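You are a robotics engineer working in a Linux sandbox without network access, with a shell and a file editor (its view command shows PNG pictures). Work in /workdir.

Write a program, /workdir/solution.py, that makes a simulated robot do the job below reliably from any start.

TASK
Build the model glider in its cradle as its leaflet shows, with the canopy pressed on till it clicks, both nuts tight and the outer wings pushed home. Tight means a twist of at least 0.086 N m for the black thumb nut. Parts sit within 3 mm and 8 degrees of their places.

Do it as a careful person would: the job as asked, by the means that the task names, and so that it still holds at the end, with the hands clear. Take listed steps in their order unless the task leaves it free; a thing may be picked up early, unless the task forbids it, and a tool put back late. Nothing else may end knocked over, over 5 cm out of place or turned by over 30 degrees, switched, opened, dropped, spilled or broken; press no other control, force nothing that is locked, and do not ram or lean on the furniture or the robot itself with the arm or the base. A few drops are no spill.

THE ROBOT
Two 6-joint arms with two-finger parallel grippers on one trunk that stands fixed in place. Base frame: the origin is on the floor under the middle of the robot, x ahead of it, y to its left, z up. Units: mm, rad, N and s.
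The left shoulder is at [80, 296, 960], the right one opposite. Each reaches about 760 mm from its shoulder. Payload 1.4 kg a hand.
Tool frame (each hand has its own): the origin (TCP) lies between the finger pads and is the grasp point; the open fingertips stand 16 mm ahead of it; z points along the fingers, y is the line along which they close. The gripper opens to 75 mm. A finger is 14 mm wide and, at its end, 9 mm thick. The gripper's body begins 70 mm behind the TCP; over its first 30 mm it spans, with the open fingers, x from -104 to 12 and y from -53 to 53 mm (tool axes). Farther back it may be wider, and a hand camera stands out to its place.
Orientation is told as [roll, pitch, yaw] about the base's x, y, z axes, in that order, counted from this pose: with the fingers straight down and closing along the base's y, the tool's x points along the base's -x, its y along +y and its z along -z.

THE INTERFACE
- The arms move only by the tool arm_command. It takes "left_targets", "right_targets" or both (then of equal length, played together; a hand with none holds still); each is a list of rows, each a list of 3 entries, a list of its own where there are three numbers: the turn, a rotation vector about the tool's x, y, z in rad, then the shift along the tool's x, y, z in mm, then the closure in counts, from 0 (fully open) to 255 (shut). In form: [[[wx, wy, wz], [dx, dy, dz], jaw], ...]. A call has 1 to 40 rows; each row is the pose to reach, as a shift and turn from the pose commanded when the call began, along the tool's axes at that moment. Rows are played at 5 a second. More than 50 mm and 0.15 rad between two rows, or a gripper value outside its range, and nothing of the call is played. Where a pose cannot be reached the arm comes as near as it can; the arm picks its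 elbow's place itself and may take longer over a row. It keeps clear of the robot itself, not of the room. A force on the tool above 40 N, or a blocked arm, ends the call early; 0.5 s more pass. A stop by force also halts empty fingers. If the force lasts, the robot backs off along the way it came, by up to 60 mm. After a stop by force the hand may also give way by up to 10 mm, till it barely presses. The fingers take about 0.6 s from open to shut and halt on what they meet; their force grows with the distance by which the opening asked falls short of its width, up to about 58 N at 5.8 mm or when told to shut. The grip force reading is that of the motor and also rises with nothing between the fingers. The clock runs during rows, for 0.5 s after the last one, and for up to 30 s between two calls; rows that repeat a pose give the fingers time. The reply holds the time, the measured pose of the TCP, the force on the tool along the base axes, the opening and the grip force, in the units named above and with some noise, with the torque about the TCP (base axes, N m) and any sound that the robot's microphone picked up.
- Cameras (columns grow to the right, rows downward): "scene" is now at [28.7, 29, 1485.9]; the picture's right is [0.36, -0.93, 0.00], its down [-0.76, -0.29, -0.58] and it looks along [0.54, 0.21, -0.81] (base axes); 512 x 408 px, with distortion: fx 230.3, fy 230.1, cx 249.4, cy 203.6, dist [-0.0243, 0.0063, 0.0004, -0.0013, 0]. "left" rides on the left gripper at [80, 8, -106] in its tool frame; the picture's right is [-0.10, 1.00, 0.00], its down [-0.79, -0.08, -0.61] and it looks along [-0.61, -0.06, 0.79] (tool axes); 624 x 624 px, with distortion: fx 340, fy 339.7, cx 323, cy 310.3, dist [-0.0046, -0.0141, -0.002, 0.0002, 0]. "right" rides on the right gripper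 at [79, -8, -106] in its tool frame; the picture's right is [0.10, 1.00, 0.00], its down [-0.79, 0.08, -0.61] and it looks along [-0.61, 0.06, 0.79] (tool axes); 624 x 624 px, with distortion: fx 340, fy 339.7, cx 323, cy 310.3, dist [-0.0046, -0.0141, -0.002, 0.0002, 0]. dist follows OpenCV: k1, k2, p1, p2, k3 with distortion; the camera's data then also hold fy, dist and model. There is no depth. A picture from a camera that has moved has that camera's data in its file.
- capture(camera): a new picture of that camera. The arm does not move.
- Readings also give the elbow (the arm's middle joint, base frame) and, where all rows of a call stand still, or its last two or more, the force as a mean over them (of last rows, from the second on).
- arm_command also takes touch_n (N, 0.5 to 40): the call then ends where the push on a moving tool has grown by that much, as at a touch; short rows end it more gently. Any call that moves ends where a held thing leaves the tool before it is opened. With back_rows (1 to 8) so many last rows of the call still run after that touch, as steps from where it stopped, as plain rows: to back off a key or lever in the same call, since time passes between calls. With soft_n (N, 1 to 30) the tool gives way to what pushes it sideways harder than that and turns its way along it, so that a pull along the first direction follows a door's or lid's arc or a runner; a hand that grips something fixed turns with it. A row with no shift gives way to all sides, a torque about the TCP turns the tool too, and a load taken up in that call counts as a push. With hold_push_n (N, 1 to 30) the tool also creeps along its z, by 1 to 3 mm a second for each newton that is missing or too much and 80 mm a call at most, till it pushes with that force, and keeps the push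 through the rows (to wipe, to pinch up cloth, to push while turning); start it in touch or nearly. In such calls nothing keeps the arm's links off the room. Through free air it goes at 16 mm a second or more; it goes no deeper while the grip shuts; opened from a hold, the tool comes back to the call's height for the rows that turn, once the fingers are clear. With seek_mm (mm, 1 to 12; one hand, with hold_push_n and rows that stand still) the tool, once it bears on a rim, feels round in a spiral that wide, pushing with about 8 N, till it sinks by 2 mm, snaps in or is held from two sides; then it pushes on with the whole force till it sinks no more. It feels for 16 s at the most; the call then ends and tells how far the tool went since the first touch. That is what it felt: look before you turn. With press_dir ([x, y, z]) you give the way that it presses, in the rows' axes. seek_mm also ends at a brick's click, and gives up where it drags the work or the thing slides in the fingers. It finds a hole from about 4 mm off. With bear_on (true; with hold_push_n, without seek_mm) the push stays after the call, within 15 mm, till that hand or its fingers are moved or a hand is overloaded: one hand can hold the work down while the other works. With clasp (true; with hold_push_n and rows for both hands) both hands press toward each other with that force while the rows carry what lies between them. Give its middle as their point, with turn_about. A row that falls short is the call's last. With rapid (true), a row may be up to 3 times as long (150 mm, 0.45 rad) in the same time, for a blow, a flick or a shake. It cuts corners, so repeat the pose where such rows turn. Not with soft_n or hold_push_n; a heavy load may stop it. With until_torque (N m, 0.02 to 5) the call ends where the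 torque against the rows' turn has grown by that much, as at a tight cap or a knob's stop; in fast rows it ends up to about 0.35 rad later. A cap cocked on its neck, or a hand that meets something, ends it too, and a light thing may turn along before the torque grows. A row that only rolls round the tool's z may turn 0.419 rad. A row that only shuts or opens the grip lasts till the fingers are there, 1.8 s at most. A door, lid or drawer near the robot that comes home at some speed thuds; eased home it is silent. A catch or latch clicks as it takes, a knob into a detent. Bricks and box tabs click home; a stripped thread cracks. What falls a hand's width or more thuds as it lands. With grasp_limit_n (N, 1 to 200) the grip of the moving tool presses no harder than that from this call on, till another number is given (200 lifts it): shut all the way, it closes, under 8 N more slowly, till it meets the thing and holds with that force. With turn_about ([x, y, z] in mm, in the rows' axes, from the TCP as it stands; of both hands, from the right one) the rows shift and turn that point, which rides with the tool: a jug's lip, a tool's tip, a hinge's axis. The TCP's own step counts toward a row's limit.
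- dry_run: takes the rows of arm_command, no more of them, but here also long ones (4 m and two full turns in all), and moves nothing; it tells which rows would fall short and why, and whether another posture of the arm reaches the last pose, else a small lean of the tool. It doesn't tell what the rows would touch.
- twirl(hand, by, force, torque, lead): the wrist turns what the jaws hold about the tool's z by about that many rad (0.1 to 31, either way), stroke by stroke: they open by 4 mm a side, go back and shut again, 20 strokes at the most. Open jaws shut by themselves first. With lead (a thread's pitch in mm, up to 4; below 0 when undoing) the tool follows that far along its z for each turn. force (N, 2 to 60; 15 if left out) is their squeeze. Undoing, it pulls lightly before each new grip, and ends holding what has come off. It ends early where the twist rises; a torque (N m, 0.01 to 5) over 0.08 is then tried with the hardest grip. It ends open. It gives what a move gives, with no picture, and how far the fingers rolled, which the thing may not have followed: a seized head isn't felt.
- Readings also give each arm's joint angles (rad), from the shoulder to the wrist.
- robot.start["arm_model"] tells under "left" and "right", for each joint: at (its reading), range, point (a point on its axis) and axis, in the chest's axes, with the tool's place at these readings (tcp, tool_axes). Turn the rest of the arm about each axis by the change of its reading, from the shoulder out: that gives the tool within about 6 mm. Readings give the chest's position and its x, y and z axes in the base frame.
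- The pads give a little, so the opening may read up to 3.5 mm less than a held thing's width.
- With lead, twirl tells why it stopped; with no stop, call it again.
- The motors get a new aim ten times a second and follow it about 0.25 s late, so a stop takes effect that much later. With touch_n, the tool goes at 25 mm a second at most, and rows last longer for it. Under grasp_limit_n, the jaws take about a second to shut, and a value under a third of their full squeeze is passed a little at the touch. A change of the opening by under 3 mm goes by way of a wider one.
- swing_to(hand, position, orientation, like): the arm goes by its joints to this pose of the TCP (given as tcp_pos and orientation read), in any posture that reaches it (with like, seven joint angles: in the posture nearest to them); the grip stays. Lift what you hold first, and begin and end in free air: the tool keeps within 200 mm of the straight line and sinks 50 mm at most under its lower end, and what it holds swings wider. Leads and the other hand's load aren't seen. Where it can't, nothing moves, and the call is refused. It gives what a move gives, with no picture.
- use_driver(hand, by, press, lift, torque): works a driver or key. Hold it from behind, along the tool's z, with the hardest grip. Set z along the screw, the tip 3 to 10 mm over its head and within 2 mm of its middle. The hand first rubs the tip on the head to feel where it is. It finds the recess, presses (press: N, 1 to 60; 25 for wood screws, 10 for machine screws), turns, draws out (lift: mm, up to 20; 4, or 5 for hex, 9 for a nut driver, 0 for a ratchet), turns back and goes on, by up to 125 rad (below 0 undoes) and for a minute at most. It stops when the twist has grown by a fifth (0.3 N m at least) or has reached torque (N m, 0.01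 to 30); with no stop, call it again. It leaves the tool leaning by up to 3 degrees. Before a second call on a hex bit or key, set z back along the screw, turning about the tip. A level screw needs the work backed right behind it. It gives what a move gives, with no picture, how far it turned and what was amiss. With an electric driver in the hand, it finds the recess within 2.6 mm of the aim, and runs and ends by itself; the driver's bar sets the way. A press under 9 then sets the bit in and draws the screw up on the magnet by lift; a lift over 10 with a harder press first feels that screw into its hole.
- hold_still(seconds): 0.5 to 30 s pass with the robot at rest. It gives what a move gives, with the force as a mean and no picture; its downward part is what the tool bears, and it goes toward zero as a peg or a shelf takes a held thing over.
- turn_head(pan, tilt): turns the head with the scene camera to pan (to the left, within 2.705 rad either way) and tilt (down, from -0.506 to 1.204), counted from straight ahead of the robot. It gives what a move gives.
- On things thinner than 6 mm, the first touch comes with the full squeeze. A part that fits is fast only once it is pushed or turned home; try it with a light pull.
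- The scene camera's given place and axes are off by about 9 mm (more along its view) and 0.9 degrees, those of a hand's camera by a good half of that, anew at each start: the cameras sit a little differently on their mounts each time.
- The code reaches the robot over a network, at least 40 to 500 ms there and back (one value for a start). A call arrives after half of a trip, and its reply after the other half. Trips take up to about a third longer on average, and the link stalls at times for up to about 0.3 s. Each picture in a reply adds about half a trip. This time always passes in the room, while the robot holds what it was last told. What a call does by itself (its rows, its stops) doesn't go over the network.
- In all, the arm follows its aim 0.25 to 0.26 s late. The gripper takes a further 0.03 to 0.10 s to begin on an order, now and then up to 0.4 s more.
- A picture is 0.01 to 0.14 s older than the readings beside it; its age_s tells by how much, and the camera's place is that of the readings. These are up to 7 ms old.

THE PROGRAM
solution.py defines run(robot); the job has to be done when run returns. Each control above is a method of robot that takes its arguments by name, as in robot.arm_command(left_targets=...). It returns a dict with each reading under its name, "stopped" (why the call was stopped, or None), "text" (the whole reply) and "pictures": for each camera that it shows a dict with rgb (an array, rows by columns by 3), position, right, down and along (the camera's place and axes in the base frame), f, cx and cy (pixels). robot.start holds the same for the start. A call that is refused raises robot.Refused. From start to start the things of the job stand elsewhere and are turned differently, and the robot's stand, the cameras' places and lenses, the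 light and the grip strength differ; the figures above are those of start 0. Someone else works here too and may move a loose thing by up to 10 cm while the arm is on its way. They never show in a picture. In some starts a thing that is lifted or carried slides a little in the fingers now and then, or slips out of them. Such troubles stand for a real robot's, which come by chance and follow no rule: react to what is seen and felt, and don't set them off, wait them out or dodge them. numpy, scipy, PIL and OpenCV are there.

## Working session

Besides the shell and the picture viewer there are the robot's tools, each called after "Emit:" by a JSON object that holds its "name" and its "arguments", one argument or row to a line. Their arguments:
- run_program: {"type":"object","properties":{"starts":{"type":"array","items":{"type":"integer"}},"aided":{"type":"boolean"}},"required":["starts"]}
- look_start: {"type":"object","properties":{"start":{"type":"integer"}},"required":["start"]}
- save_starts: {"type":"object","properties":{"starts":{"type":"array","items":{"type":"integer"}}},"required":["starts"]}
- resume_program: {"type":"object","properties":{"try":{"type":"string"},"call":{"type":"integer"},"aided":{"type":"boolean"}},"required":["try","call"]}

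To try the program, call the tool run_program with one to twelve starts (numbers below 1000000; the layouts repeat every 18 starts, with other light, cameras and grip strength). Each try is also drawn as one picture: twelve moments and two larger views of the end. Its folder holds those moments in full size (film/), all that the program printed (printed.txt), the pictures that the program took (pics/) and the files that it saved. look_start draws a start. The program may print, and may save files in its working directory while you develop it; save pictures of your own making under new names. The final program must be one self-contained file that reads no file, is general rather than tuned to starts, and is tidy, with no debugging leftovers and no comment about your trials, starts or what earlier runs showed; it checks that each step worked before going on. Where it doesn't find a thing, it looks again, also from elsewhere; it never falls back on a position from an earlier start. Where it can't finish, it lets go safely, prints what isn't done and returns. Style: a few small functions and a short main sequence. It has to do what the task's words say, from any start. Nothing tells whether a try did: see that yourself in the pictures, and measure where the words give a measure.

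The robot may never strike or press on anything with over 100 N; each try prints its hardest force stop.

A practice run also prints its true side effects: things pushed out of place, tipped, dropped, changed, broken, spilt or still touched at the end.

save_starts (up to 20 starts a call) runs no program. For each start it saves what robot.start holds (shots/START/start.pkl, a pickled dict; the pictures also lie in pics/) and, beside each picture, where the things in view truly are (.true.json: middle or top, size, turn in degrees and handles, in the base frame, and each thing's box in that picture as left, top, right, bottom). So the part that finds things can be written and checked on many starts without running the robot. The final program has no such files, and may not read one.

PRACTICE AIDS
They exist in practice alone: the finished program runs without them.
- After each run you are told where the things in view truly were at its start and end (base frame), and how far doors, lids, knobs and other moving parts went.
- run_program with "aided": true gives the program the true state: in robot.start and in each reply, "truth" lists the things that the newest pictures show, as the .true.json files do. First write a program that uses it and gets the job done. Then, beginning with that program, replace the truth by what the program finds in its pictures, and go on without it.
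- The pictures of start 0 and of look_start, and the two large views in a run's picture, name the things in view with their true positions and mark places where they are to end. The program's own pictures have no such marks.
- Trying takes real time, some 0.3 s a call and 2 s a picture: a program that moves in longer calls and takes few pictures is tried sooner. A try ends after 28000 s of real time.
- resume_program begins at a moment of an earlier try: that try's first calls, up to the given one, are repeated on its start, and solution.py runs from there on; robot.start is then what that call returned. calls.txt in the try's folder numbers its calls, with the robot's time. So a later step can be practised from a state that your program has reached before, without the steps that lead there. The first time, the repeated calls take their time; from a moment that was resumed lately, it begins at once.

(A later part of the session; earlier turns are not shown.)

```bash
cd /workdir; cat src/55_plan.py src/70_main.py
```

```text
# ---------------------------------------------------------------- choosing arm and grip

Plan = namedtuple('Plan', 'cost arm grip goal')
ROOM = 8  # by this much the jaws stand wider than what they are to take
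AWKWARD = 5.6  # a plan that costs more is worth a detour


def strain(arm, tools, way):
    """For poses of the tool, a cost for how near the joints come to their limits."""
    least = np.min([leeway(arm.solve_roughly(pose(shift) @ tools)) for shift in way], axis=0)
    return np.where(least > 0.04, 0.1 / np.maximum(least, 0.04), np.inf)


def crowding(arm, tool, width, way, obstacles, weights=1):
    """A cost for how near the hand comes to the table and the obstacles on its way."""
    nearest = 10
    for shift in way:
        nearest = np.minimum(nearest, gaps(hand_at(arm, pose(shift) @ tool, width + ROOM), obstacles, 10))
        if nearest.min() < 0.8:
            return np.inf
    return (weights * (10 - nearest) ** 2).sum() / 100


def hindrance(arm, part, grip, where, way, obstacles):
    """The crowding of the hand that has the part there. What the part does not rest on is known less well, and counts for more."""
    near = [thing for thing in obstacles if thing.shape.gap(apply(inv(thing.pose), (where @ grip.tool)[None, :3, 3]), 220) < 220]
    weights = np.array([1, 1, *(1 if way is not LIFT or (part.holder and 'holder' in thing.name) else 4 for thing in near)])
    return crowding(arm, where @ grip.tool, grip.width, way, [Thing(part.name, part.shape, where), *near], weights)


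def best_plan(arms, part, start, ends, entry, obstacles):
    """The best arm and grip with which the part can be taken at the start and brought to one of the ends, or None."""
    def room(arm, grip, where, way):
        key = tuple((where @ grip.tool).round(1).flat)
        if key not in known:
            known[key] = hindrance(arm, part, grip, where, way, obstacles)
        return known[key]

    tools = np.array([grip.tool for grip in part.grips])
    costs = np.array([strain(arm, start @ tools, LIFT) + strain(arm, ends[:, None] @ tools, entry) for arm in arms])
    costs += np.add.outer([(end[2, 3] > ends[0, 2, 3] + 3) * (1.5 + abs(heading(end))) for end in ends], [grip.cost for grip in part.grips])
    known, best = {}, Plan(np.inf, None, None, None)
    for a, e, g in zip(*np.unravel_index(np.argsort(costs, axis=None), costs.shape)):
        arm, grip, cost = arms[a], part.grips[g], costs[a, e, g]
        if cost >= best.cost or (best.arm and len(known) > 100):
            break
        cost += room(arm, grip, start, LIFT)
        cost += cost < best.cost and is_hidden(apply(start, part.shape.middle), raised(start @ grip.tool @ arm.mount, 30), obstacles)
        if cost < best.cost and cost + room(arm, grip, ends[e], entry) < best.cost:
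            best = Plan(cost + room(arm, grip, ends[e], entry), arm, grip, ends[e])
    return best if best.arm else None


def when_due(bench, part):
    """The obstacles as they will stand when it is the part's turn."""
    parts, fin = list(bench.parts.values()), bench.parts['fin']
    earlier = [other for other in parts[:parts.index(part)] if other.parent is None]
    spare = [Thing('fin', fin.shape, fin.holder.pose @ pose(SPARE_SLOT))] if parts.index(part) < parts.index(fin) else []
    return bench.obstacles(part, *earlier) + spare + [Thing(other.name, other.shape, other.goal) for other in earlier]


def free_spots(bench, part):
    """A few roomy spots on the table."""
    others, spots, chosen = bench.obstacles(part) + when_due(bench, part), [], []
    for x, y in product(range(-60, 141, 20), range(-260, 381, 20)):
        spot = apply(bench.cradle.pose, (x, y, 0))
        room = min(other.shape.distance(apply(inv(other.pose), [spot + (0, 0, 10)]))[0] for other in others)
        if abs(y) > 100 and room > part.shape.radius + 12:
            spots.append((abs(spot[0] - 400) + abs(spot[1] - 200) / 2 - 3 * min(room, 80), spot))
    for _, spot in sorted(spots, key=lambda item: item[0]):
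        if len(chosen) < 3 and all(norm(spot - other) > 70 for other in chosen):
            chosen.append(spot)
    return chosen


def stopovers(bench, part):
    """Poses to which the part can be moved, to be taken anew."""
    if part.name == 'fin':
        nudged = [pose((x, y, 0)) @ bench.stand_place for x, y in ((0, 22), (-24, 24), (-34, 0), (0, 35), (24, 24), (0, -22))]
        return [part.holder.pose @ pose(SPARE_SLOT)] + [
            where for where in nudged if gaps([(part.holder.shape, where)], bench.obstacles(part, part.holder), 5)[1:].min() > 2]
    if part.name == 'tailplane' and part.on_holder:
        shifts = product(np.radians((-22, 22, -35, 35, -46, 46, -55, 55)), ((0, 0, 0), (-10, 0, 0), (10, 0, 0)))
        others = bench.obstacles(part, part.holder, bench.parts['wing centre'].holder)
        places = [part.holder.pose @ pose(turn=rz(yaw)) @ pose(shift) for yaw, shift in shifts]
        return [where for where in places if gaps([(part.shape, where)], others, 5)[1:].min() > 4]
    spots = [] if part.name == 'fuselage' else free_spots(bench, part)
    return [pose(spot, rz(yaw)) @ pose(part.shape.middle * (-1, -1, 0)) for spot, yaw in product(spots, np.radians([0, 45, -45, 90, -90]))]


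def plan_stopover(bench, part):
    """If the part cannot go to its seat well from where it is: a plan that takes it to a better place."""
    later, dragged = when_due(bench, part), part.name == 'tailplane' and part.on_holder
    overhung = not part.holder and gaps([(part.shape, raised(part.lying, height)) for height in (25, 50)], later, 5)[1:].min() < 5
    direct = not overhung and best_plan(bench.arms, part, part.lying, part.goal @ part.seatings, part.entry, later)
    if direct and direct.cost < (2.2 if part.name == 'fin' else AWKWARD if part.on_holder else 4.5):
        return None
    best, least = None, direct.cost - 0.5 if direct else np.inf
    for tried, stopover in enumerate(stopovers(bench, part)):
        first = Plan(0, None, None, stopover) if dragged else best_plan(bench.arms, part, part.lying, stopover @ part.turns, LIFT, bench.obstacles(part))
        second = first and first.cost < least and best_plan(bench.arms, part, stopover, part.goal @ part.seatings, part.entry, later)
        if second and max(first.cost, second.cost) < least:
            best, least = first, max(first.cost, second.cost)
        if least < (4.8 if dragged else 2.7 + 0.2 * tried):
            break
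    return best


def plan_wrench(bench, plate, goal):
    """A plan to straddle the tailplane slantwise with the open fingers, and so to turn it on its rails as far toward the goal as may be, or None."""
    step, obstacles, plans = to_step(inv(plate.lying) @ goal), bench.obstacles(plate), []
    skews = np.sign(step[5]) * np.r_[0.58, 0.7, np.linspace(0.82, 0.82 + abs(step[5]), 9)]
    for arm, yaw, tilt in product(bench.arms, ALONG, np.radians(range(0, 56, 5))):
        tools = [fingertips_at(0, 0, 1.5, yaw + skew, tilt) for skew in skews]
        costs = strain(arm, plate.lying @ tools, LIFT)
        costs += [cost < np.inf and crowding(arm, plate.lying @ tool, 75 - ROOM, LIFT[:2], obstacles) for tool, cost in zip(tools, costs)]
        for share, cost in zip(np.arange(1, 9) / 8, np.maximum.accumulate(costs)[3:]):
            plans.append(Plan(cost + tilt ** 2 - 5 * share, arm, Grip(tools[0], 75 - ROOM, 0), plate.lying @ from_step(share * step)))
    plan = min(plans, key=lambda plan: plan.cost)
    return plan if plan.cost < np.inf else None


def plan_poke(bench, plate, poses):
    """The arm, and poses of its tool, that push the tailplane through these poses, with the shut fingers on its leading edge."""
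    side, obstacles, best = -np.sign(heading(inv(poses[0]) @ poses[-1])), bench.obstacles(plate), (np.inf, None, None)
    for arm, span, height, yaw, tilt in product(bench.arms, (44, 52), (3, 9), np.radians(range(-45, 46, 15)), np.radians(range(20, 56, 7))):
        edge = np.array([0.24 * span - 24.2, side * span, height])
        points = [apply(poses[0], edge + (-10, 2 * side, 0)), *(apply(where, edge) for where in poses)]
        tools = np.array([pose(point, rz(yaw) @ ry(-tilt) @ DOWN) @ pose((13.8, 0, -7.7)) for point in points])
        cost = strain(arm, tools, LIFT).max() + (tilt - 0.7) ** 2 + 0.3 * yaw ** 2 + height / 10 + span / 40
        cost += cost < best[0] and crowding(arm, tools[0], -ROOM, LIFT, [plate, *obstacles])
        cost += cost < best[0] and max(crowding(arm, tool, -ROOM, LIFT[:1], obstacles) for tool in tools[::-5])
        best = (cost, arm, tools) if cost < best[0] else best
    if not best[1]:
        raise Trouble(f'neither arm can push the {plate.name} round')
    say('POKE', best[1].name, '%.1f' % best[0], fmt(to_step(inv(poses[0]) @ best[2][1] @ pose((-13.8, 0, 7.7), DOWN)) * (1, 1, 1, 57, 57, 57), 0), loud=True)  #dev
    return best[1:]


def plan_press(bench, plate, start, end):
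    """A plan to press on the tailplane with a fingertip on either side of its stud, and to twist it between these angles."""
    pressed = copy(plate)
    pressed.grips = [Grip(TAIL_HOLE @ fingertips_at(0, 0, 7.5, yaw, tilt), 30 - ROOM, (tilt - 0.3) ** 2 + 3 * yaw ** 2)
                     for yaw, tilt in product(np.radians(range(-40, 41, 10)), np.radians(range(10, 61, 5)))]
    plan = best_plan(bench.arms, pressed, plate.goal @ swivel(start), (plate.goal @ swivel(end))[None], LIFT, bench.obstacles(plate))
    if not plan:
        raise Trouble(f'neither arm can press on the {plate.name}')
    return plan


def plan_strokes(bench, nut):
    """The arm, and poses of the tool in the seated nut's frame, for the longest clockwise stroke that is within reach and clear."""
    obstacles, runs = bench.obstacles(nut), []
    turns = np.array([pose(turn=rz(angle)) for angle in np.arange(2.6, -2.6, -0.1)])
    for arm, grip in product(bench.arms, nut.grips):
        if abs(heading(grip.tool[:3, :3] @ DOWN)) < 0.01 and grip.tool[2, 0] < 0.01:
            tools = raised(nut.goal, -THREAD) @ turns @ grip.tool
            costs = np.where(arm.solve_roughly(tools)[:, 2] > 0.72, strain(arm, tools, LIFT[:2]), np.inf)
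            costs = [cost + crowding(arm, tool, grip.width, LIFT[:1], obstacles) if cost < 2 else np.inf for tool, cost in zip(tools, costs)]
            for first, count in product(range(len(turns)), range(6, 25)):
                if first + count <= len(turns):
                    runs.append((grip.cost + max(costs[first:first + count]) + 60 / count, arm, turns[first:first + count] @ grip.tool))
    cost, arm, stroke = min(runs, key=lambda run: run[0])
    if cost == np.inf:
        raise Trouble(f'the {nut.name} cannot be turned')
    return arm, stroke
# ---------------------------------------------------------------- the job

def shift_to_reach(bench, part):
    """Moves the part elsewhere, if it cannot go to its seat well from where it lies."""
    plan = plan_stopover(bench, part)
    if plan: say('STOPOVER', part.name, plan.arm and plan.arm.name, '%.1f' % plan.cost, fmt(to_step(inv(part.pose) @ plan.goal if not plan.arm else plan.goal), 1), loud=True)  #dev
    if plan and not plan.arm:
        turn_on_rails(bench, part, plan.goal)
    elif plan and part.name == 'fin' and separation(plan.goal, part.pose) < 60:
        nudge(bench, part, plan.arm, plan.grip, plan.goal)
    elif plan:
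        take(bench, part, plan.arm, plan.grip)
        set_down(bench, plan.arm, plan.goal)


def put_on(bench, part):
    """Takes the part and puts it on the glider."""
    def plan_way():
        return best_plan(bench.arms, part, part.lying, part.goal @ part.seatings, part.entry, bench.obstacles(part))

    plan = plan_way()
    if not plan or plan.cost > AWKWARD:
        shift_to_reach(bench, part)
        plan = plan_way()
    if not plan:
        raise Trouble(f'neither arm can bring the {part.name} to its seat')
    arm, seating = plan.arm, inv(part.goal) @ plan.goal
    say('PLAN', part.name, plan.arm.name, '%.1f' % plan.cost, fmt(to_step(plan.grip.tool @ pose(turn=DOWN)) * (1, 1, 1, 57, 57, 57), 0), 'askew %.2f' % heading(seating) if seating[2, 3] > 1 else '', loud=True)  #dev
    take(bench, part, arm, plan.grip)
    arm.clicked = False
    put_in(bench, arm, Socket(part.body, part.seat @ seating, part.depth - seating[2, 3], part.way, part.push * (seating[2, 3] < 1)))
    if part.name == 'canopy' and not arm.clicked:
        part.push += 4
        raise Trouble('the canopy has not clicked')
    let_go(arm, part.body)
    part.place = part.seat @ seating


def assemble(bench, part):
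    """Mounts the part, and checks that it sits."""
    if part.parent is None:
        put_on(bench, part)
    if 'nut' in part.name:
        tighten(bench, part)
    if part.name == 'tailplane':
        twist_home(bench, part)
    check_seat(bench, part)


def free_hands(bench):
    """Puts back what a hand still holds, and takes the hands off the work."""
    for arm in bench.arms:
        if arm.width < 1.5:
            arm.lose_load()
        if arm.load:
            lift(arm)
            set_down(bench, arm, arm.load.origin)
        elif arm.jaw:
            let_go(arm, None)


def persist(step, bench, part, tries):
    """Does a step. After a trouble, frees the hands, looks for the part if need be, and tries anew."""
    for _ in range(tries):
        try:
            free_hands(bench)
            if part.place is None:
                bench.survey([part])
            return step(bench, part)
        except Trouble as trouble:
            say('TROUBLE', part.name, trouble, loud=True)  #dev
            last = trouble
            if 'could not be found' in str(trouble):
                break
    raise last


def get_ready(bench):
    """Finds the cradle and the parts, and moves those parts that would be hard to get at later."""
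    bench.find_cradle()
    for arm in bench.arms:
        arm.renew_aim()
    for arm in bench.arms:
        bench.calibrate(arm)
    bench.survey(list(bench.parts.values()))
    bench.stand_place = bench.parts['fin'].holder.pose
    snapshot(bench, 'surveyed')  #dev
    for name in ('battery', 'weight', 'canopy', 'wing nut', 'tail nut', 'pod', 'fin', 'tailplane'):
        with suppress(Trouble):
            persist(shift_to_reach, bench, bench.parts[name], 3)


def withdraw(bench):
    for _ in range(3):
        with suppress(Trouble):
            free_hands(bench)
            for arm in bench.arms:
                bench.travel_alone(arm, bench.parking(arm))
            return


def run(robot):
    bench = Bench(robot)
    to_do = list(bench.parts.values())
    try:
        get_ready(bench)
        while to_do:
            persist(assemble, bench, to_do[0], 10)
            snapshot(bench, to_do[0].name)  #dev
            to_do.pop(0)
    except Trouble as trouble:
        print(f'Stopped, as {trouble}. Not done:', ', '.join(part.name for part in to_do))
        say('STOPPED', trouble, loud=True)  #dev
    withdraw(bench)
```

```bash
cd /workdir; cat src/60_skills.py
```

```text
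# ---------------------------------------------------------------- checking by sight

def refit(bench, thing, picture, sigma, least, pivot=None):
    """Fits the thing to the picture, if that bears out at least this share of its outline. Returns the share, or else 0."""
    before = thing.pose
    support = fit([picture], thing, sigma, bench.things, pivot) * getattr(thing, 'dullness', 1)
    show(bench, thing, [picture], before, support)  #dev
    if support < least:
        thing.put(before, thing.parent)
    return support * (support >= least)


def fit_loose(bench, part, picture, shift, turn):
    """Notes just where a loose part lies, if the picture shows it about where it was."""
    holders = [part.holder] if part.on_holder else []
    for holder in holders:
        holder.put(holder.pose, part)
    part.place, slant = part.lying, 0.3 if part.rest is part.upright else 2
    pivot = pose(part.middle, rz(heading(part.pose @ inv(part.rest))))
    found = refit(bench, part, picture, spread((shift, shift, 1.5), (slant, slant, turn)), 0.45, pivot)
    for holder in holders:
        holder.put(holder.pose, None)
    return found


def check_loose(bench, arm, part, shift, turn):
    """Notes just where a loose part lies, as this arm sees it. False if the arm had to go elsewhere to see it."""
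    here = arm.joints
    for elsewhere in bench.look_around(arm, part.middle, bench.obstacles(part), 2):
        if fit_loose(bench, part, arm.picture, *((4, 4) if elsewhere else (shift, turn))):
            if elsewhere:
                bench.travel(arm, here)
            return not elsewhere
        if bench.spot(arm.picture, part, SURE):
            raise Trouble(f'the {part.name} lies elsewhere')
    part.forget()
    raise Trouble(f'the {part.name} is not where it was')


def chain(body):
    """The body and all that it sits on, from the bottom up."""
    return chain(body.parent) + [body] if body else []


def check_body(bench, body, picture, near):
    """Notes just where the body stands, and what it sits on, as this arm sees them around a point. False if it does not show."""
    base, *parts = chain(body)
    for thing in (base, *parts):
        thing.place = thing.anchor
    seen = refit(bench, base, picture, spread(1.8, 0.3), 0.3, pose(near))
    if seen < 0.55:
        seen = refit(bench, base, picture, spread((5, 5, 3), (0.3, 0.3, 0.8)), max(seen + 0.15, 0.45), pose(near)) or seen
    for part in parts:
        roll = 2.5 if part is not body and body.name == 'wing centre' else 0.6
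        seen = refit(bench, part, picture, spread((0.5, 0.5, 0.3), (roll, 0.15, 50 / part.shape.radius)), 0.35, part.pose)
    return seen > 0


def check_heading(bench, plate, picture):
    """Notes how far a plate is turned within the play of its stud and pin."""
    for _ in range(2):
        check_body(bench, plate.body, picture, plate.middle)
        refit(bench, plate, picture, spread(0.5, (0.3, 0.3, 1.5)), 0.45)
        plate.place = plate.anchor = plate.seat @ pose(turn=rz(heading(plate.place)))
    say('HEADING', plate.name, '%.1f' % np.degrees(heading(plate.place)), loud=True)  #dev


def check_held(bench, arm, picture):
    """Notes just how the part sits in the fingers, where it may have slid, mostly downward. False if the picture should show it there and does not."""
    part, closing = arm.load, arm.pose[:3, 1]
    level = unit(np.cross(closing, UP))
    pivot = pose(apply(arm.pose, (0, 0, 10)), np.c_[level, closing, np.cross(level, closing)])
    part.place = part.anchor
    support, likely = refit(bench, part, picture, spread((1.1, 0.5, 1.1), (1.2, 1.5, 1)), 0.45, pivot), part.place
    part.place, along = part.anchor, 2 + part.shape.radius / 30
    if support < 0.7 and refit(bench, part, picture, spread((along, 0.7, 4), (part.roll, 8, 2)), max(support + 0.18, 0.6), pivot):
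        part.anchor, support = part.place, 1
    else:
        part.place = likely
    hidden = picture.shows(apply(part.pose, part.shape.skin), bench.obstacles(part)).mean() < 0.15
    picture.cover([part])
    return support > 0 or hidden


def check_seat(bench, part):
    """Looks, if need be from several sides, whether the part sits at its seat. If not, notes where it is."""
    arm, before = bench.nearest_arm(part.middle), part.place
    seat = min(raised(part.seat, -THREAD * ('nut' in part.name)) @ part.turns, key=lambda seat: separation(seat, before))
    for _ in bench.look_around(arm, part.middle, [], 3):
        part.place = seat
        check_body(bench, part.body, arm.picture, part.middle)
        seen = refit(bench, part, arm.picture, spread(0.6 + 2.5 * abs(part.way), 1.5), 0.45)
        offset = to_step(inv(seat) @ part.place)
        say('SEATED?', part.name, '%.2f' % seen, fmt(offset * (1, 1, 1, 57, 57, 57)), loud=True)  #dev
        if seen and norm(offset[:3]) < 2.2 and norm(offset[3:]) < 0.07:
            part.place = part.anchor = seat @ pose(turn=rz(offset[5]))
            return
    part.place = before
    if not refit(bench, part, arm.picture, spread(5, 6), 0.55):
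        part.forget()
    elif not (part.hole is not None and norm((part.place @ part.hole - seat @ part.hole)[:2, 3]) < 3):
        part.put(part.pose, None)
        part.rest = part.pose
    raise Trouble(f'the {part.name} is not at its seat')


# ---------------------------------------------------------------- taking and placing

DOWNWARD = np.array([0.0, 0, -1])


def lift(arm):
    """Raises the hand straight up, or, at the end of its reach, from the shoulder."""
    start = arm.pose
    try:
        for height in (8, 30):
            arm.line_to(raised(start, height), 6)
            note('lift', arm, raised(start, height))  #dev
    except OutOfReach:
        arm.follow([arm.joints - (0, 0.06, 0, 0, 0, 0)])


def straddle(bench, part, arm, grip):
    """Brings the open fingers, by sight, round the part where it lies."""
    bench.travel(arm, arm.solve(raised(part.lying @ grip.tool, 50)))
    in_view = check_loose(bench, arm, part, 4, 4)
    if hindrance(arm, part, grip, part.lying, LIFT, bench.obstacles(part)) == np.inf:
        raise Trouble(f'there is no room to take the {part.name} that way')
    part.grips = [other._replace(cost=other.cost + 0.8 * (separation(other.tool, grip.tool) < 12)) for other in part.grips]
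    arm.open_to(grip.width + ROOM + 4)
    arm.poise(raised(part.pose @ grip.tool, 18), DOWNWARD, 1.5, 2)
    if in_view and not check_loose(bench, arm, part, 1.5, 1.5):
        arm.poise(raised(part.pose @ grip.tool, 18), DOWNWARD, 1.5, 2)
    arm.open_to(grip.width + ROOM)
    arm.poise(part.pose @ grip.tool, DOWNWARD, 0.7, 4)


def grasp(bench, part, arm, grip):
    """Shuts the fingers on the part where it lies."""
    straddle(bench, part, arm, grip)
    arm.open_to(0)
    note('shut %.1f' % grip.width, arm, part.pose @ grip.tool)  #dev
    if not -5 < arm.width - grip.width < 2:
        part.forget()
        raise Trouble(f'the fingers missed the {part.name}')
    off_centre = apply(inv(arm.pose), (part.pose @ grip.tool)[:3, 3])[1]
    part.origin = part.lying
    part.put(pose(-off_centre * arm.pose[:3, 1]) @ part.pose, arm)
    arm.load, part.anchor = part, part.place


def take(bench, part, arm, grip):
    grasp(bench, part, arm, grip)
    lift(arm)
    if not check_held(bench, arm, arm.look()):
        raise Trouble(f'the {part.name} does not sit in the fingers as it should')


def outlook(bench, arm, tool, body, near):
    """The joints, for the tool somewhere above that pose, from which the camera sees the most of the body around a point."""
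    points = np.vstack([apply(thing.pose, thing.shape.points[thing.shape.colour != '']) for thing in chain(body)])
    weights, picture, views = np.exp(-0.5 * (norm(points - near, axis=1) / 40) ** 2), copy(arm.picture), []
    for shift in product((0, -35, 35, -70, 70), (0, -35, 35, -70, 70), (25, 55, 85)):
        picture.camera = pose(shift) @ tool @ arm.mount
        views.append((norm(shift) / 300 - np.average(picture.shows(points), weights=weights), shift))
    for _, shift in sorted(views):
        joints = arm.solve(pose(shift) @ tool)
        if leeway(joints) > 0.04 and bench.clearance(arm, joints) > 10:
            say('outlook', shift, '%.2f' % _)  #dev
            return joints
    return arm.solve(raised(tool, 25))


def bring(bench, arm, socket):
    """Brings the held part, by sight, to just before its socket."""
    near = socket.pose[:3, 3]
    bench.travel(arm, outlook(bench, arm, socket.tool(arm, socket.depth + 12), socket.body, near))
    check_held(bench, arm, arm.look())
    if not check_body(bench, socket.body, arm.picture, near):
        raise Trouble(f'the {socket.body.name} does not show in its place')
    bench.travel(arm, arm.solve(raised(socket.tool(arm, socket.depth + 12), 25)))
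    arm.line_to(socket.tool(arm, socket.depth + 12))


def let_go(arm, body):
    if arm.load:
        arm.load.put(arm.load.pose, body)
        arm.play([arm.joints])
    arm.load = None
    arm.open_to(arm.width + 3 + ROOM)
    note('open', arm)  #dev
    lift(arm)
    arm.open_to(75)


def watch(bench, arm, socket, footing):
    """Looks at the held part and at its socket, whose base stands about at this footing. Returns how far the part has yet to go in, and how it is off to the side."""
    base = chain(socket.body)[0]
    base.place = footing
    check_held(bench, arm, arm.look())
    refit(bench, base, arm.picture, spread(0.9, 0.05), 0.5, socket.pose)
    offset = (arm.load.pose - socket.pose)[:3, 3]
    return -offset @ socket.inward, offset - socket.inward * (offset @ socket.inward)


def insert(bench, arm, socket):
    """Feeds the held part into its socket and pushes it home. Where it sticks, it is stirred in ever wider rings,
    the widest along the camera's line of sight. False if it does not go in."""
    sideways = unit(np.cross(socket.inward, socket.pose[:3, 3] - arm.picture.eye))
    axes, footing = np.array([0.85 * sideways, 1.2 * np.cross(sideways, socket.inward)]), chain(socket.body)[0].place
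    centre = socket.tool(arm, socket.depth + 7)
    arm.stir(centre, axes)
    trim, least, stalls, drift, home = pose((centre - arm.pose)[:3, 3]), np.inf, 0, 0, False
    note('trim', arm, centre)  #dev
    while stalls < 8:
        left, aside = watch(bench, arm, socket, footing)
        least, stalls = (left, 0) if left < least - 1.2 else (least, stalls + 1)
        was_home, home = home, left < (min(2.5, socket.depth / 2) if socket.push else 0.4 * socket.depth)
        inside = home or left < socket.depth - 4
        say('PECK', arm.load.name, fmt(aside), 'st', stalls, 'left %.1f' % left, loud=True)  #dev
        astray = left < -7 or norm(aside) > (5 if inside else 8)
        if was_home if astray else home and (stalls > 1 or not socket.push or arm.clicked):
            return True
        if astray:
            break
        drift = np.clip(drift * (stalls > 0) - 0.7 * aside * (left < socket.depth + 1.5), -5, 5)
        push = np.interp(stalls, (0, 1), (4.5, socket.push)) if home else 4.5 if inside else 3.5 + 0.2 * stalls
        centre = socket.tool(arm, left - push, aside if inside else drift)
        arm.stir(trim @ centre, axes * (1.2 + 0.55 * stalls * (not home)))
        note('stir', arm, centre)  #dev
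    with suppress(OutOfReach):
        arm.line_to(socket.tool(arm, socket.depth + 8, inside * aside), 5)
    lift(arm)
    return False


def put_in(bench, arm, socket):
    """Puts the held part into the socket."""
    for _ in range(3):
        bring(bench, arm, socket)
        if insert(bench, arm, socket):
            return
    raise Trouble(f'the {arm.load.name} does not go in')


def set_down(bench, arm, where):
    """Sets the held part down, on the table or on its holder."""
    part = arm.load
    if part.name == 'fin':
        slot = min((pose(), pose(SPARE_SLOT)), key=lambda slot: separation(part.holder.pose @ slot, where))
        part.holder.anchor = part.holder.place
        put_in(bench, arm, Socket(part.holder, slot, part.depth, DOWNWARD, 0))
    else:
        bench.travel(arm, arm.solve(raised(where @ inv(part.place), 35)))
        check_held(bench, arm, arm.look())
        arm.poise(raised(where @ inv(part.place), 3), DOWNWARD, 0.8)
        arm.line_to(raised(where @ inv(part.place), -0.7))
    let_go(arm, None)
    if where is not part.origin:
        part.rest = part.upright if part.name == 'fin' or not part.holder else pose((0, 0, TABLE))
    check_loose(bench, arm, part, 2, 2)


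def nudge(bench, part, arm, grip, goal):
    """Slides a holder a little way, by the part that stands in it."""
    shift = (goal - part.pose)[:3, 3] * (1, 1, 0)
    grasp(bench, part, arm, grip)
    part.holder.put(part.holder.pose, part)
    for tool in [pose(share * shift) @ arm.pose for share in np.linspace(0, 1, 5)[1:]]:
        arm.line_to(tool)
    part.holder.put(part.holder.pose, None)
    let_go(arm, None)
    check_loose(bench, arm, part, 2, 3)


def poke(bench, plate, poses):
    """Pushes the tailplane through these poses, with the shut fingers on its leading edge."""
    arm, tools = plan_poke(bench, plate, poses)
    bench.travel(arm, arm.solve(raised(tools[0], 50)))
    arm.open_to(0)
    arm.poise(tools[0], DOWNWARD, 1.5, 2)
    arm.glide(tools[1:])
    note('poked', arm, tools[-1])  #dev
    arm.line_to(pose(-8 * poses[-1][:3, 0]) @ tools[-1])
    lift(arm)
    arm.open_to(75)
    return arm


def wrench(bench, plate, plan):
    """Turns the tailplane on its rails, with one finger at its leading edge and one at its trailing edge."""
    _, arm, grip, end = plan
    say('WRENCH', arm.name, '%.1f' % _, fmt(to_step(grip.tool @ pose(turn=DOWN)) * (1, 1, 1, 57, 57, 57), 0), fmt(to_step(inv(plate.pose) @ end), 2), loud=True)  #dev
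    straddle(bench, plate, arm, grip)
    start, step = plate.pose, to_step(inv(plate.pose) @ end)
    tools = [pose(turn=rz(angle)) @ grip.tool for angle in np.sign(step[5]) * np.arange(0, 1, 0.04)]
    slack = sum(gaps(hand_at(arm, start @ tool, 75), [plate], 1)[1] > 0 for tool in tools[:15])
    arm.glide([*(start @ tool for tool in tools[1:slack]), *(start @ from_step(share * step) @ tools[slack] for share in np.linspace(0, 1, 20))])
    note('wrenched %d' % slack, arm, end @ tools[slack])  #dev
    arm.glide([end @ tool for tool in tools[slack::-1]])
    lift(arm)


def turn_on_rails(bench, plate, goal):
    """Turns the tailplane, where it lies too far off to be grasped, until it is at the goal."""
    plate.origin, way = plate.lying, np.sign(heading(inv(plate.lying) @ goal))
    for _ in range(5):
        if way * heading(inv(plate.lying) @ goal) < 0.1:
            return
        plan = plan_wrench(bench, plate, goal)
        if plan:
            wrench(bench, plate, plan)
            arm, plate.place = plan.arm, plan.goal
        else:
            rail = pose((0, 20 * way, 0))
            poses = [plate.lying @ rail @ pose(turn=rz(way * angle)) @ inv(rail) for angle in np.linspace(0, 0.25, 15)]
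            arm, plate.place = poke(bench, plate, poses), poses[-1]
        check_loose(bench, arm, plate, 5, 8)
        say('WRENCHED', fmt(to_step(inv(goal) @ plate.pose), 2), loud=True)  #dev


def check_askew(bench, plate):
    """Notes how the tailplane hangs on its stud, where it leans on the pin until it drops home."""
    arm, middle = bench.nearest_arm(plate.goal[:3, 3]), plate.goal[:3, 3]
    leans = [TAIL_HOLE @ pose((0, 0, 4), rz(angle) @ ry(-0.1) @ rx(-0.2 * np.tanh(angle / 0.4))) @ inv(TAIL_HOLE) for angle in np.arange(-1.4, 1.5, 0.2)]
    for _ in bench.look_around(arm, middle, [], 3):
        plate.forget()
        check_body(bench, plate.body, arm.picture, middle)
        finds = []
        for lean in (pose(), *leans):
            plate.put(plate.goal @ lean, plate.body)
            finds.append((fit([arm.picture], plate, spread((1, 1, 2), (5, 4, 7)), bench.things, plate.pose @ TAIL_HOLE), plate.place))
        plate.place = max(finds, key=lambda find: find[0])[1]
        if refit(bench, plate, arm.picture, spread(1, 2), 0.55):
            say('TWIST', '%.2f' % max(find[0] for find in finds), fmt(to_step(inv(plate.seat) @ plate.place) * (1, 1, 1, 57, 57, 57), 0), loud=True)  #dev
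            return
    plate.forget()
    raise Trouble(f'the {plate.name} is not on its stud')


def press(bench, plate, start, end):
    """Twists the tailplane between these angles, with the fingertips on top of it, so that it drops onto the pin."""
    _, arm, grip, _ = plan_press(bench, plate, start, end)
    say('PRESS', arm.name, fmt(to_step(grip.tool @ pose(turn=DOWN)) * (1, 1, 1, 57, 57, 57), 0), loud=True)  #dev
    bench.travel(arm, arm.solve(raised(plate.goal @ swivel(start) @ grip.tool, 45)))
    check_body(bench, plate.body, arm.look(), plate.middle)
    arm.open_to(grip.width + ROOM)
    arm.poise(raised(plate.goal @ swivel(start) @ grip.tool, PIN + 4), DOWNWARD, 1.5, 2)
    for angle in np.linspace(start, end, 5):
        arm.stir(raised(plate.goal @ swivel(angle) @ grip.tool, -1.5), np.eye(3)[:2] * 2.2, 2 * DOWNWARD)
        note('twist %.2f' % angle, arm)  #dev
    arm.play([arm.joints])
    lift(arm)
    arm.open_to(75)


def twist_home(bench, plate):
    """Brings the tailplane round its stud and down over its pin."""
    for _ in range(6):
        check_askew(bench, plate)
        if separation(plate.place, plate.seat, 30) < 2.8:
            return
        start = heading(plate.place)
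        end = np.copysign(0.12, -start)
        if abs(start) > 0.22:
            poke(bench, plate, [plate.goal @ swivel(angle) for angle in np.linspace(start, end, 38)])
        else:
            press(bench, plate, start, end)


def swing(arm, arc, end):
    """Turns the open hand round a nut, to that pose of the arc."""
    start, step = np.argmin([separation(tool, arm.pose) for tool in arc]), max(1, len(arc) // 8)
    arm.glide([*(raised(arc[k], 3.5) for k in range(start, end, step if end > start else -step)), raised(arc[end], 1.5), arc[end]], 110)
    for _ in range(2):
        if separation(arm.pose, arc[end], 30) > 2:
            arm.line_to(arc[end])
    if separation(arm.pose, arc[end], 30) > 4.5:
        raise Trouble(f'the {arm.name} hand has caught on something')


def tighten(bench, nut):
    """Turns the nut down its stud, stroke by stroke, until it has thrice withstood a good twist."""
    arm, stroke = plan_strokes(bench, nut)
    tight = raised(nut.seat, -THREAD)
    easiest = leeway(arm.solve_roughly(raised(nut.goal @ stroke, 40))).argmax()
    bench.travel(arm, arm.solve(raised(nut.goal @ stroke[easiest], 35)))
    check_body(bench, nut.body, arm.look(), nut.goal[:3, 3])
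    if not refit(bench, nut, arm.picture, spread((0.7, 0.7, 4), 1), 0.35):
        nut.forget()
        raise Trouble(f'the {nut.name} is not on its stud')
    slack = min(nut.place[2, 3] - tight[2, 3], THREAD)
    say('stroke', arm.name, len(stroke), fmt(to_step(stroke[0])), 'slack %.1f' % slack, loud=True)  #dev
    arm.open_to(28)
    arm.poise(raised(nut.body.pose @ tight @ stroke[easiest], 4), DOWNWARD, 1, 2)
    turns, stops = 0, 0
    while stops < 3:
        arc = raised(nut.body.pose @ tight @ stroke, (1 if stops else 1.8) + 0.5 * max(slack - turns, 0))
        swing(arm, arc, 0)
        arm.open_to(0)
        note('shut', arm, arc[0])  #dev
        if turns > 10 or not 14 < arm.width < 19:
            raise Trouble(f'the {nut.name} does not come tight')
        before, path = arm.pose, raised(arc[[*range(1, len(arc)), -1]], -2 * (slack - turns > 3))
        ran_on = arm.glide(path, 17, until_torque=0.25) if stops else arm.glide(path, until_torque=0.15)
        angle = heading(before @ inv(arm.pose))
        turns, stops = turns + angle / (2 * np.pi), 0 if ran_on else 1 if angle > 0.6 else stops + 1
        note('turned %.2f %d' % (turns, stops), arm, arc[-1])  #dev
        arm.open_to(27)
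    say('turned %.2f' % turns, loud=True)  #dev
    swing(arm, raised(arc, 2), easiest)
    let_go(arm, None)
    nut.place = tight
    check_heading(bench, bench.parts[nut.clamps], arm.look())
```

```bash
cd /workdir; cat src/10_geometry.py src/30_vision.py
```

```text
# ---------------------------------------------------------------- geometry

def rx(a):
    return np.array([[1, 0, 0], [0, np.cos(a), -np.sin(a)], [0, np.sin(a), np.cos(a)]])


def ry(a):
    return np.array([[np.cos(a), 0, np.sin(a)], [0, 1, 0], [-np.sin(a), 0, np.cos(a)]])


def rz(a):
    return np.array([[np.cos(a), -np.sin(a), 0], [np.sin(a), np.cos(a), 0], [0, 0, 1]])


def pose(position=(0, 0, 0), turn=np.eye(3)):
    matrix = np.eye(4)
    matrix[:3, :3], matrix[:3, 3] = turn, position
    return matrix


def inv(matrix):
    return pose(-matrix[:3, :3].T @ matrix[:3, 3], matrix[:3, :3].T)


def apply(matrix, points):
    return np.asarray(points, float) @ matrix[:3, :3].T + matrix[:3, 3]


def from_step(step):
    """The pose that a shift and a rotation vector stand for."""
    return pose(step[:3], Rotation.from_rotvec(step[3:6]).as_matrix())


def to_step(matrix):
    return np.r_[matrix[:3, 3], Rotation.from_matrix(matrix[:3, :3]).as_rotvec()]


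def heading(matrix):
    return np.arctan2(matrix[1, 0] - matrix[0, 1], matrix[0, 0] + matrix[1, 1])


def raised(matrix, height):
    return pose((0, 0, height)) @ matrix


def unit(vectors):
    return vectors / (norm(vectors, axis=-1, keepdims=True) + 1e-9)


def spread(shift, turn):
    """Standard deviations of a pose, from mm and degrees."""
    return np.r_[np.ones(3) * shift, np.ones(3) * np.radians(turn)]


class Shape:
    """Convex solids (colour, corners) and flat marks (colour, outline, normal), sampled along their edges and faces.
    A solid without a colour is known only roughly: it hides and hinders, but its edges are not looked for."""

    def __init__(self, solids, marks=()):
        self.solids, self.marks = solids, marks
        self.corners = np.vstack([item[1] for item in (*solids, *marks)])
        self.low, self.high = self.corners.min(0), self.corners.max(0)
        self.middle = (self.low + self.high) / 2
        self.radius = norm(self.corners - self.middle, axis=1).max()
        hulls = [ConvexHull(corners) for _, corners in solids]
        planes = [np.unique(hull.equations.round(4), axis=0) for hull in hulls]
        self.planes, self.first = np.vstack(planes), np.cumsum([0] + [len(p) for p in planes[:-1]])
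        self.sample_edges(hulls)
        self.sample_faces(hulls)
        self.probes = np.vstack([self.corners, self.points[::max(2, len(self.points) // 350)], self.skin[:200]])

    def sample_edges(self, hulls):
        edges, base = [], 0
        for (colour, corners), hull in zip(self.solids, hulls):
            for i, k in np.argwhere(hull.neighbors > np.arange(len(hull.neighbors))[:, None]):
                one, other = hull.equations[[i, hull.neighbors[i, k]], :3]
                if one @ other < 0.9999:
                    edges.append((*(base + np.delete(hull.simplices[i], k)), one, other, one + other, one @ other < 0.6, colour))
            base += len(corners)
        for colour, corners, normal in self.marks:
            for k, corner in enumerate(corners):
                inward = corners.mean(0) - corner
                edges.append((base + k, base + (k + 1) % len(corners), normal, normal, inward, True, colour))
            base += len(corners)
        start, end, *traits = map(np.array, zip(*edges))
        length = norm(self.corners[end] - self.corners[start], axis=1)
        count = np.maximum(1, np.round(length / np.clip(self.radius / 30, 0.7, 2))).astype(int)
        self.start, self.end, self.length = (np.repeat(v, count) for v in (start, end, length / count))
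        self.normal1, self.normal2, self.outward, self.sharp, self.colour = (np.repeat(v, count, axis=0) for v in traits)
        self.share = np.concatenate([(np.arange(n) + 0.5) / n for n in count])[:, None]
        self.points = self.corners[self.start] * (1 - self.share) + self.corners[self.end] * self.share
        self.along = unit(self.corners[self.end] - self.corners[self.start])

    def sample_faces(self, hulls, count=500):
        random = np.random.default_rng(0)
        faces = np.vstack([hull.points[hull.simplices] for hull in hulls])
        area = norm(np.cross(faces[:, 1] - faces[:, 0], faces[:, 2] - faces[:, 0]), axis=1)
        chosen = random.choice(len(faces), count, p=area / area.sum())
        self.skin = np.einsum('nk,nkd->nd', random.dirichlet((1, 1, 1), count), faces[chosen])
        self.skin_normal = np.vstack([hull.equations[:, :3] for hull in hulls])[chosen]
        self.skin_colour = np.repeat([colour for colour, _ in self.solids], [len(h.simplices) for h in hulls])[chosen]

    def distance(self, points):
        """A lower bound of each point's distance from the solids, negative inside."""
        return np.maximum.reduceat(points @ self.planes[:, :3].T + self.planes[:, 3], self.first, axis=1).min(1)

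    def gap(self, points, most):
        """How near the points come to the solids, if nearer than the most."""
        near = points[((points > self.low - most) & (points < self.high + most)).all(1)]
        return min(self.distance(near).min(), most) if len(near) else most

    def hides(self, points, eye, grow):
        """Which points the solids, grown by so much, hide from the eye."""
        ray = eye - points
        nearest = np.clip(((self.middle - points) * ray).sum(1) / (ray * ray).sum(1), 0, 1)
        near = norm(points + nearest[:, None] * ray - self.middle, axis=1) < self.radius + 3
        room = grow - points[near] @ self.planes[:, :3].T - self.planes[:, 3]
        rate = ray[near] @ self.planes[:, :3].T + 1e-9
        enter = np.maximum.reduceat(np.where(rate < 0, room / rate, 0), self.first, axis=1)
        leave = np.minimum.reduceat(np.where(rate > 0, room / rate, 1), self.first, axis=1)
        near[near] = (np.maximum(enter, 0) < leave).any(1)
        return near

    def outline(self, eye):
        """The edge samples that show from the eye, and which of them lie on the silhouette."""
        one, other = (((eye - self.points) * normal).sum(1) for normal in (self.normal1, self.normal2))
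        shown = np.flatnonzero(np.where(self.sharp, np.maximum(one, other) > 0, one * other < 0) & (self.colour != ''))
        shown = shown[~self.hides(self.points[shown], eye, -0.15)]
        return shown, (one * other < 0)[shown]


class Thing:
    """A rigid body. Its place is given in its parent's frame, or in the base frame if it has none.
    Its anchor is the place that each new look at it starts from."""
    berth = 0  # how much farther than from other things the hands keep from it

    def __init__(self, name, shape, place=None, parent=None):
        self.name, self.shape, self.place, self.parent, self.anchor = name, shape, place, parent, place

    @property
    def pose(self):
        return self.parent.pose @ self.place if self.parent else self.place

    @property
    def middle(self):
        return apply(self.pose, self.shape.middle)

    def put(self, where, parent):
        self.parent, self.place = parent, from_step(to_step(inv(parent.pose) @ where if parent else where))

    def rides_on(self, other):
        return self is other or (self.parent is not None and self.parent.rides_on(other))
# ---------------------------------------------------------------- vision

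class Picture:
    """A picture with its camera's pose, its colours balanced on the green mat."""

    def __init__(self, shot, camera):
        self.camera, self.maps = camera, {}
        self.matrix = np.array([[shot['f'], 0, shot['cx']], [0, shot['fy'], shot['cy']], [0, 0, 1]])
        self.dist = np.array(shot['dist'], float)
        self.rgb = shot['rgb'].astype('f4')
        hue, saturation, value = cv2.split(cv2.cvtColor(self.rgb, cv2.COLOR_RGB2HSV))
        mat = (abs(hue - 145) < 30) & (abs(saturation - 0.37) < 0.17) & (value > 40)
        gain = COLOURS['mat'][0] / np.median(self.rgb[mat], axis=0) if mat.mean() > 0.02 else np.ones(3)
        self.tint, self.light = tint_and_light(cv2.GaussianBlur(self.rgb, (0, 0), 0.6) * gain.astype('f4'))
        self.free = np.pad(np.ones(np.array(mat.shape) - 12, 'u1'), 6)

    @property
    def eye(self):
        return self.camera[:3, 3]

    def cover(self, things):
        """Leaves out the part of the picture that these things take up."""
        for thing in things:
            for _, corners in thing.shape.solids[:1 if thing.name in ('left', 'right') else None]:
                outline = cv2.convexHull(self.project(apply(thing.pose, corners)).clip(-3000, 3000).round().astype('i4'))
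                cv2.fillConvexPoly(self.free, outline, 0)
                cv2.polylines(self.free, [outline], True, 0, 6)

    def project(self, points):
        local = (points - self.eye) @ self.camera[:3, :3]
        x, y = (local[..., k] / np.maximum(local[..., 2], 1e-3) for k in (0, 1))
        k1, k2, p1, p2, _ = self.dist
        r2 = np.minimum(x * x + y * y, 2.5)
        radial = 1 + k1 * r2 + k2 * r2 * r2
        u, v = x * radial + 2 * p1 * x * y + p2 * (r2 + 2 * x * x), y * radial + p1 * (r2 + 2 * y * y) + 2 * p2 * x * y
        return np.stack([u, v], -1) * np.diag(self.matrix)[:2] + self.matrix[:2, 2]

    def is_free(self, pixels):
        at = np.clip(pixels.round(), 0, np.array(self.free.shape[::-1]) - 1).astype(int)
        return self.free[at[..., 1], at[..., 0]] > 0

    def shows(self, points, blockers=(), grow=0.4):
        shown = self.is_free(self.project(points))
        for thing in blockers:
            into = inv(thing.pose)
            shown[shown] = ~thing.shape.hides(apply(into, points[shown]), apply(into, self.eye), grow)
        return shown

    def likeness(self, colour):
        """For each pixel, from 0 to 1, how well it suits the colour."""
        if colour not in self.maps:
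            rgb, tolerance, darkest, lightest = COLOURS[colour]
            off_tint = norm(self.tint - tint_and_light(np.array(rgb, 'f4'))[0], axis=-1) / tolerance
            off_light = (self.light - np.clip(self.light, np.log(darkest + 10), np.log(lightest + 10))) / 0.15
            self.maps[colour] = np.exp(-0.5 * (off_tint ** 2 + off_light ** 2)).astype('f4')
        return self.maps[colour]

    def suits(self, colours, pixels):
        """The likeness at rows of pixels, each row for its own colour."""
        result = np.zeros(pixels.shape[:2], 'f4')
        for colour in set(colours):
            result[colours == colour] = pick(self.likeness(colour), pixels[colours == colour])
        return result


def camera_pose(shot):
    return pose(shot['position'], Rotation.from_matrix(np.c_[shot['right'], shot['down'], shot['along']]).as_matrix())


def tint_and_light(rgb):
    return (rgb + 12) / (rgb + 12).sum(-1, keepdims=True), np.log(rgb.max(-1) + 10)


def pick(image, pixels, kind=cv2.INTER_LINEAR):
    return cv2.remap(image, pixels.astype('f4'), None, kind, borderMode=cv2.BORDER_REPLICATE)


def trace(picture, thing, scene):
    """The thing's edge samples that the picture should show: points, pixels, outward normals in the picture,
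    their shift per mm of the point's shift, lengths in pixels, colours, and which lie on the silhouette."""
    shape, where = thing.shape, thing.pose
    index, rim = shape.outline(apply(inv(where), picture.eye))
    points = apply(where, shape.points[index])
    shown = picture.shows(points, [other for other in scene if other is not thing])
    index, rim, points = index[shown], rim[shown], points[shown]
    pixels = picture.project(points)
    slope = np.stack([(picture.project(points + 0.01 * axis) - pixels) / 0.01 for axis in np.eye(3)], 2)
    along, outward = (np.einsum('nij,nj->ni', slope, v[index] @ where[:3, :3].T) for v in (shape.along, shape.outward))
    normal = unit(along[:, ::-1] * (1, -1))
    normal *= np.where((normal * outward).sum(1) < 0, -1, 1)[:, None]
    length = norm(along, axis=1) * shape.length[index]
    return points, pixels, normal, np.einsum('ni,nij->nj', normal, slope), length, shape.colour[index], rim, index


def edge_profile(picture, pixels, normal, colours, reach):
    """Along each normal, in half pixels out to the reach: the picture's gradient, and from 0 to 1 how much it looks like that edge."""
    offsets = np.arange(-reach - 0.5, reach + 0.6, 0.5)
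    line = pixels[:, None] + offsets[:, None] * normal[:, None]
    across = (normal[:, ::-1] * (1, -1))[:, None]
    rgb = sum(pick(picture.rgb, line + k * across, cv2.INTER_CUBIC) for k in (-1, 0, 1)) / 3
    gradient = norm(rgb[:, 2:] - rgb[:, :-2], axis=2)
    inside = picture.suits(colours, line[:, 1:-1] - 1.8 * normal[:, None])
    peak = gradient >= maximum_filter1d(gradient, 5, axis=1)
    strength = np.maximum(gradient - 3, 0)
    return gradient, peak * strength / (strength + 8) * (0.3 + 0.7 * inside)


def gather(pictures, things, scene, pivot, reach):
    """For all shown edge samples: their outward shift in pixels per step of the pivot, their weights and their profiles."""
    rows = []
    for picture, thing in product(pictures, things):
        points, pixels, normal, slope, length, colours, rim, _ = trace(picture, thing, scene)
        if len(points):
            shift = np.c_[slope @ pivot[:3, :3], np.cross(points - pivot[:3, 3], slope) @ pivot[:3, :3], rim]
            rows.append((shift, np.minimum(length, 4), *edge_profile(picture, pixels, normal, colours, reach)))
    return [np.concatenate(column) for column in zip(*rows)]


def coarse_step(shift, weight, likely, sigma, reach):
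    """The step that lays the most edge samples on likely edges, by an annealed random search."""
    random = np.random.default_rng(0)
    rows = random.choice(len(weight), 250, p=weight / weight.sum())
    shift, likely = shift[rows, :6], likely[rows]
    steps = random.normal(size=(3000, 6)) * sigma * random.uniform(0.3, 1.3, (3000, 1))
    for blur in np.geomspace(max(reach / 8, 1.2), 0.8, 5):
        near = np.exp(-0.5 * (np.arange(-6, 6.1, 0.5) / blur) ** 2)
        padded = np.pad(likely, ((0, 0), (13, 13)))
        table = (sliding_window_view(padded, len(near), axis=1) * near).max(2)
        at = np.clip(np.rint(2 * (steps @ shift.T + reach) + 1).astype(int), 0, table.shape[1] - 1)
        score = 60 * table[np.arange(len(rows)), at].mean(1) - 0.5 * ((steps / sigma) ** 2).sum(1)
        best = steps[np.argsort(-score)[:60]]
        scatter = np.linalg.inv(6 * shift.T @ shift / len(rows) / blur ** 2 + np.diag(4 / sigma ** 2))
        steps = np.vstack([best, np.repeat(best, 16, 0) + random.normal(size=(960, 6)) @ np.linalg.cholesky(scatter).T])
    return best[0]


def nearest_edges(gradient, likely, reach):
    """For each profile, the offset of its likeliest edge near the middle, and how likely that is."""
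    offsets = np.arange(-reach, reach + 0.1, 0.5)
    at = 1 + (likely * np.exp(-0.5 * (offsets / (0.55 * reach)) ** 2))[:, 1:-1].argmax(1)
    before, here, after = (gradient[np.arange(len(at)), at + k] for k in (-1, 0, 1))
    fraction = np.clip(0.25 * (before - after) / np.minimum(before + after - 2 * here, -1e-6), -0.25, 0.25)
    return offsets[at] + fraction, likely[np.arange(len(at)), at]


def fit(pictures, thing, sigma, scene, pivot=None):
    """Moves the thing, with all that rides on it, until its edges lie on those in the pictures. Sigma tells how far off
    it may be, along and about the pivot's axes. Returns the share of its outline that the pictures bear out."""
    things = [other for other in scene if other.rides_on(thing)]
    pivot = pose(thing.middle, thing.pose[:3, :3]) if pivot is None else pivot
    grip, step = inv(pivot) @ thing.pose, np.zeros(7)
    prior = np.diag(np.r_[sigma, 0.25] ** -2.0)
    for stage, reach in enumerate((2, 0, 4, 3, 2.5, 2.5)):
        reach = reach or np.clip(np.ceil(2.5 * np.percentile(norm(shift[:, :6] * sigma, axis=1), 80)), 5, 40)
        rows = gather(pictures, things, scene, pivot @ from_step(step), reach)
        if not rows or rows[1].sum() < 25:
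            return 0.0
        shift, weight, gradient, likely = rows
        if stage == 1:
            step[:6] = coarse_step(shift, weight, likely, sigma, reach)
        elif stage > 1:
            offset, sure = nearest_edges(gradient, likely, reach)
            offset, change = offset - shift[:, 6] * step[6], np.zeros(7)
            for _ in range(4):
                miss = offset - shift @ change
                trust = weight * sure / (1 + (miss / (reach / 4)) ** 2) ** 2 / (1 + weight.sum() / 1200)
                change = np.linalg.solve(shift.T * trust @ shift + prior, shift.T @ (trust * offset) - prior @ step)
            step += change
        thing.put(pivot @ from_step(step) @ grip, thing.parent)
    return float(np.average(np.minimum(sure / 0.5, 1) * np.exp(-0.5 * (miss / 0.9) ** 2), weights=weight))


def colour_scores(picture, shape, poses):
    """For each pose, how well the faces' colours show within the outline and not just outside of it."""
    skin = np.flatnonzero((shape.skin_colour != '') & (shape.distance(shape.skin) > -0.2))[:110]
    edge = np.random.default_rng(0).choice(np.flatnonzero((shape.normal1 != shape.normal2).any(1) & (shape.colour != '')), 260)
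    turns, shifts = poses[:, :3, :3], poses[:, None, :3, 3]
    view = unit(np.einsum('nji,nj->ni', turns, picture.eye - poses[:, :3, 3]) - shape.middle)
    margin = 2 + 2 * norm(picture.eye - poses[0, :3, 3]) / picture.matrix[0, 0]
    facing = np.maximum(shape.skin_normal[skin] @ view.T, 0)
    on_rim = (shape.normal1[edge] @ view.T) * (shape.normal2[edge] @ view.T) < 0
    inside, outside = (picture.project(points @ turns.transpose(0, 2, 1) + shifts).transpose(1, 0, 2)
                       for points in (shape.skin[skin], shape.points[edge] + margin * unit(shape.outward[edge])))
    within = np.where(picture.is_free(inside), picture.suits(shape.skin_colour[skin], inside), 0.3)
    beyond = np.where(picture.is_free(outside), picture.suits(shape.colour[edge], outside), 0.3)
    return (within * facing).sum(0) / (facing.sum(0) + 1e-6) * (1 - (beyond * on_rim).sum(0) / (on_rim.sum(0) + 1e-6))


def level_poses(places, rest):
    """The resting pose, turned about the vertical and shifted, for rows of (x, y, heading)."""
    poses = np.tile(np.eye(4), (len(places), 1, 1))
    poses[:, :3, :3], poses[:, :2, 3] = Rotation.from_euler('z', places[:, 2:]).as_matrix(), places[:, :2]
    return poses @ rest


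def guesses(picture, shape, rest, blockers, count=3):
    """The likeliest few poses of a shape that rests so somewhere on the table, judged by colours."""
    random, middle = np.random.default_rng(0), apply(rest, shape.middle)
    rest, pitch = pose(-middle * (1, 1, 0)) @ rest, np.clip(shape.radius / 5, 3, 12)
    upward = (shape.skin_normal @ rest[2, :3] > 0.5) & (shape.distance(shape.skin) > -0.2)
    colour = max(COLOURS, key=list(shape.skin_colour[upward]).count)
    height = apply(rest, shape.skin[upward & (shape.skin_colour == colour)])[:, 2].mean()
    grid = np.array(list(product(np.arange(*WORKSPACE[0], pitch), np.arange(*WORKSPACE[1], pitch), [height])))
    grid = grid[picture.shows(grid)]
    size = int(np.clip(shape.radius * picture.matrix[0, 0] / (picture.eye[2] - TABLE) / 2, 1, 15))
    near_mat = cv2.dilate(picture.likeness('mat'), np.ones((4 * size + 9,) * 2))
    promise = cv2.blur(picture.likeness(colour), (size, size)) * near_mat
    promise = promise[tuple(picture.project(grid).round().astype(int).T[::-1])] * picture.shows(grid, blockers, 3.0)
    seeds = grid[np.argsort(-promise)[:min(500, (promise > 0.15).sum())], :2]
    if not len(seeds):
        return []
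    places = np.c_[seeds[random.integers(len(seeds), size=3000)], random.uniform(-np.pi, np.pi, 3000)]
    scale = np.array([pitch, pitch, 0.25])
    for shrink in (1, 0.6, 0.35, 0.2, 0):
        scores = colour_scores(picture, shape, level_poses(places, rest))
        order = np.argsort(-scores)
        cells = np.floor(places[order] / (scale * (3, 3, 2) * max(shrink, 0.6)))
        best = order[np.sort(np.unique(cells, axis=0, return_index=True)[1])][:60]
        places = np.repeat(places[best], 12, 0)
        places[np.arange(len(places)) % 12 > 0] += random.normal(size=(11 * len(best), 3)) * scale * shrink
    found = []
    for where, score in zip(level_poses(places[::12], rest), scores[best]):
        if score > 0.2 and all(norm(apply(where, shape.corners) - apply(other, shape.corners), axis=1).max() > shape.radius for other in found):
            found.append(where)
    return found[:count]
```

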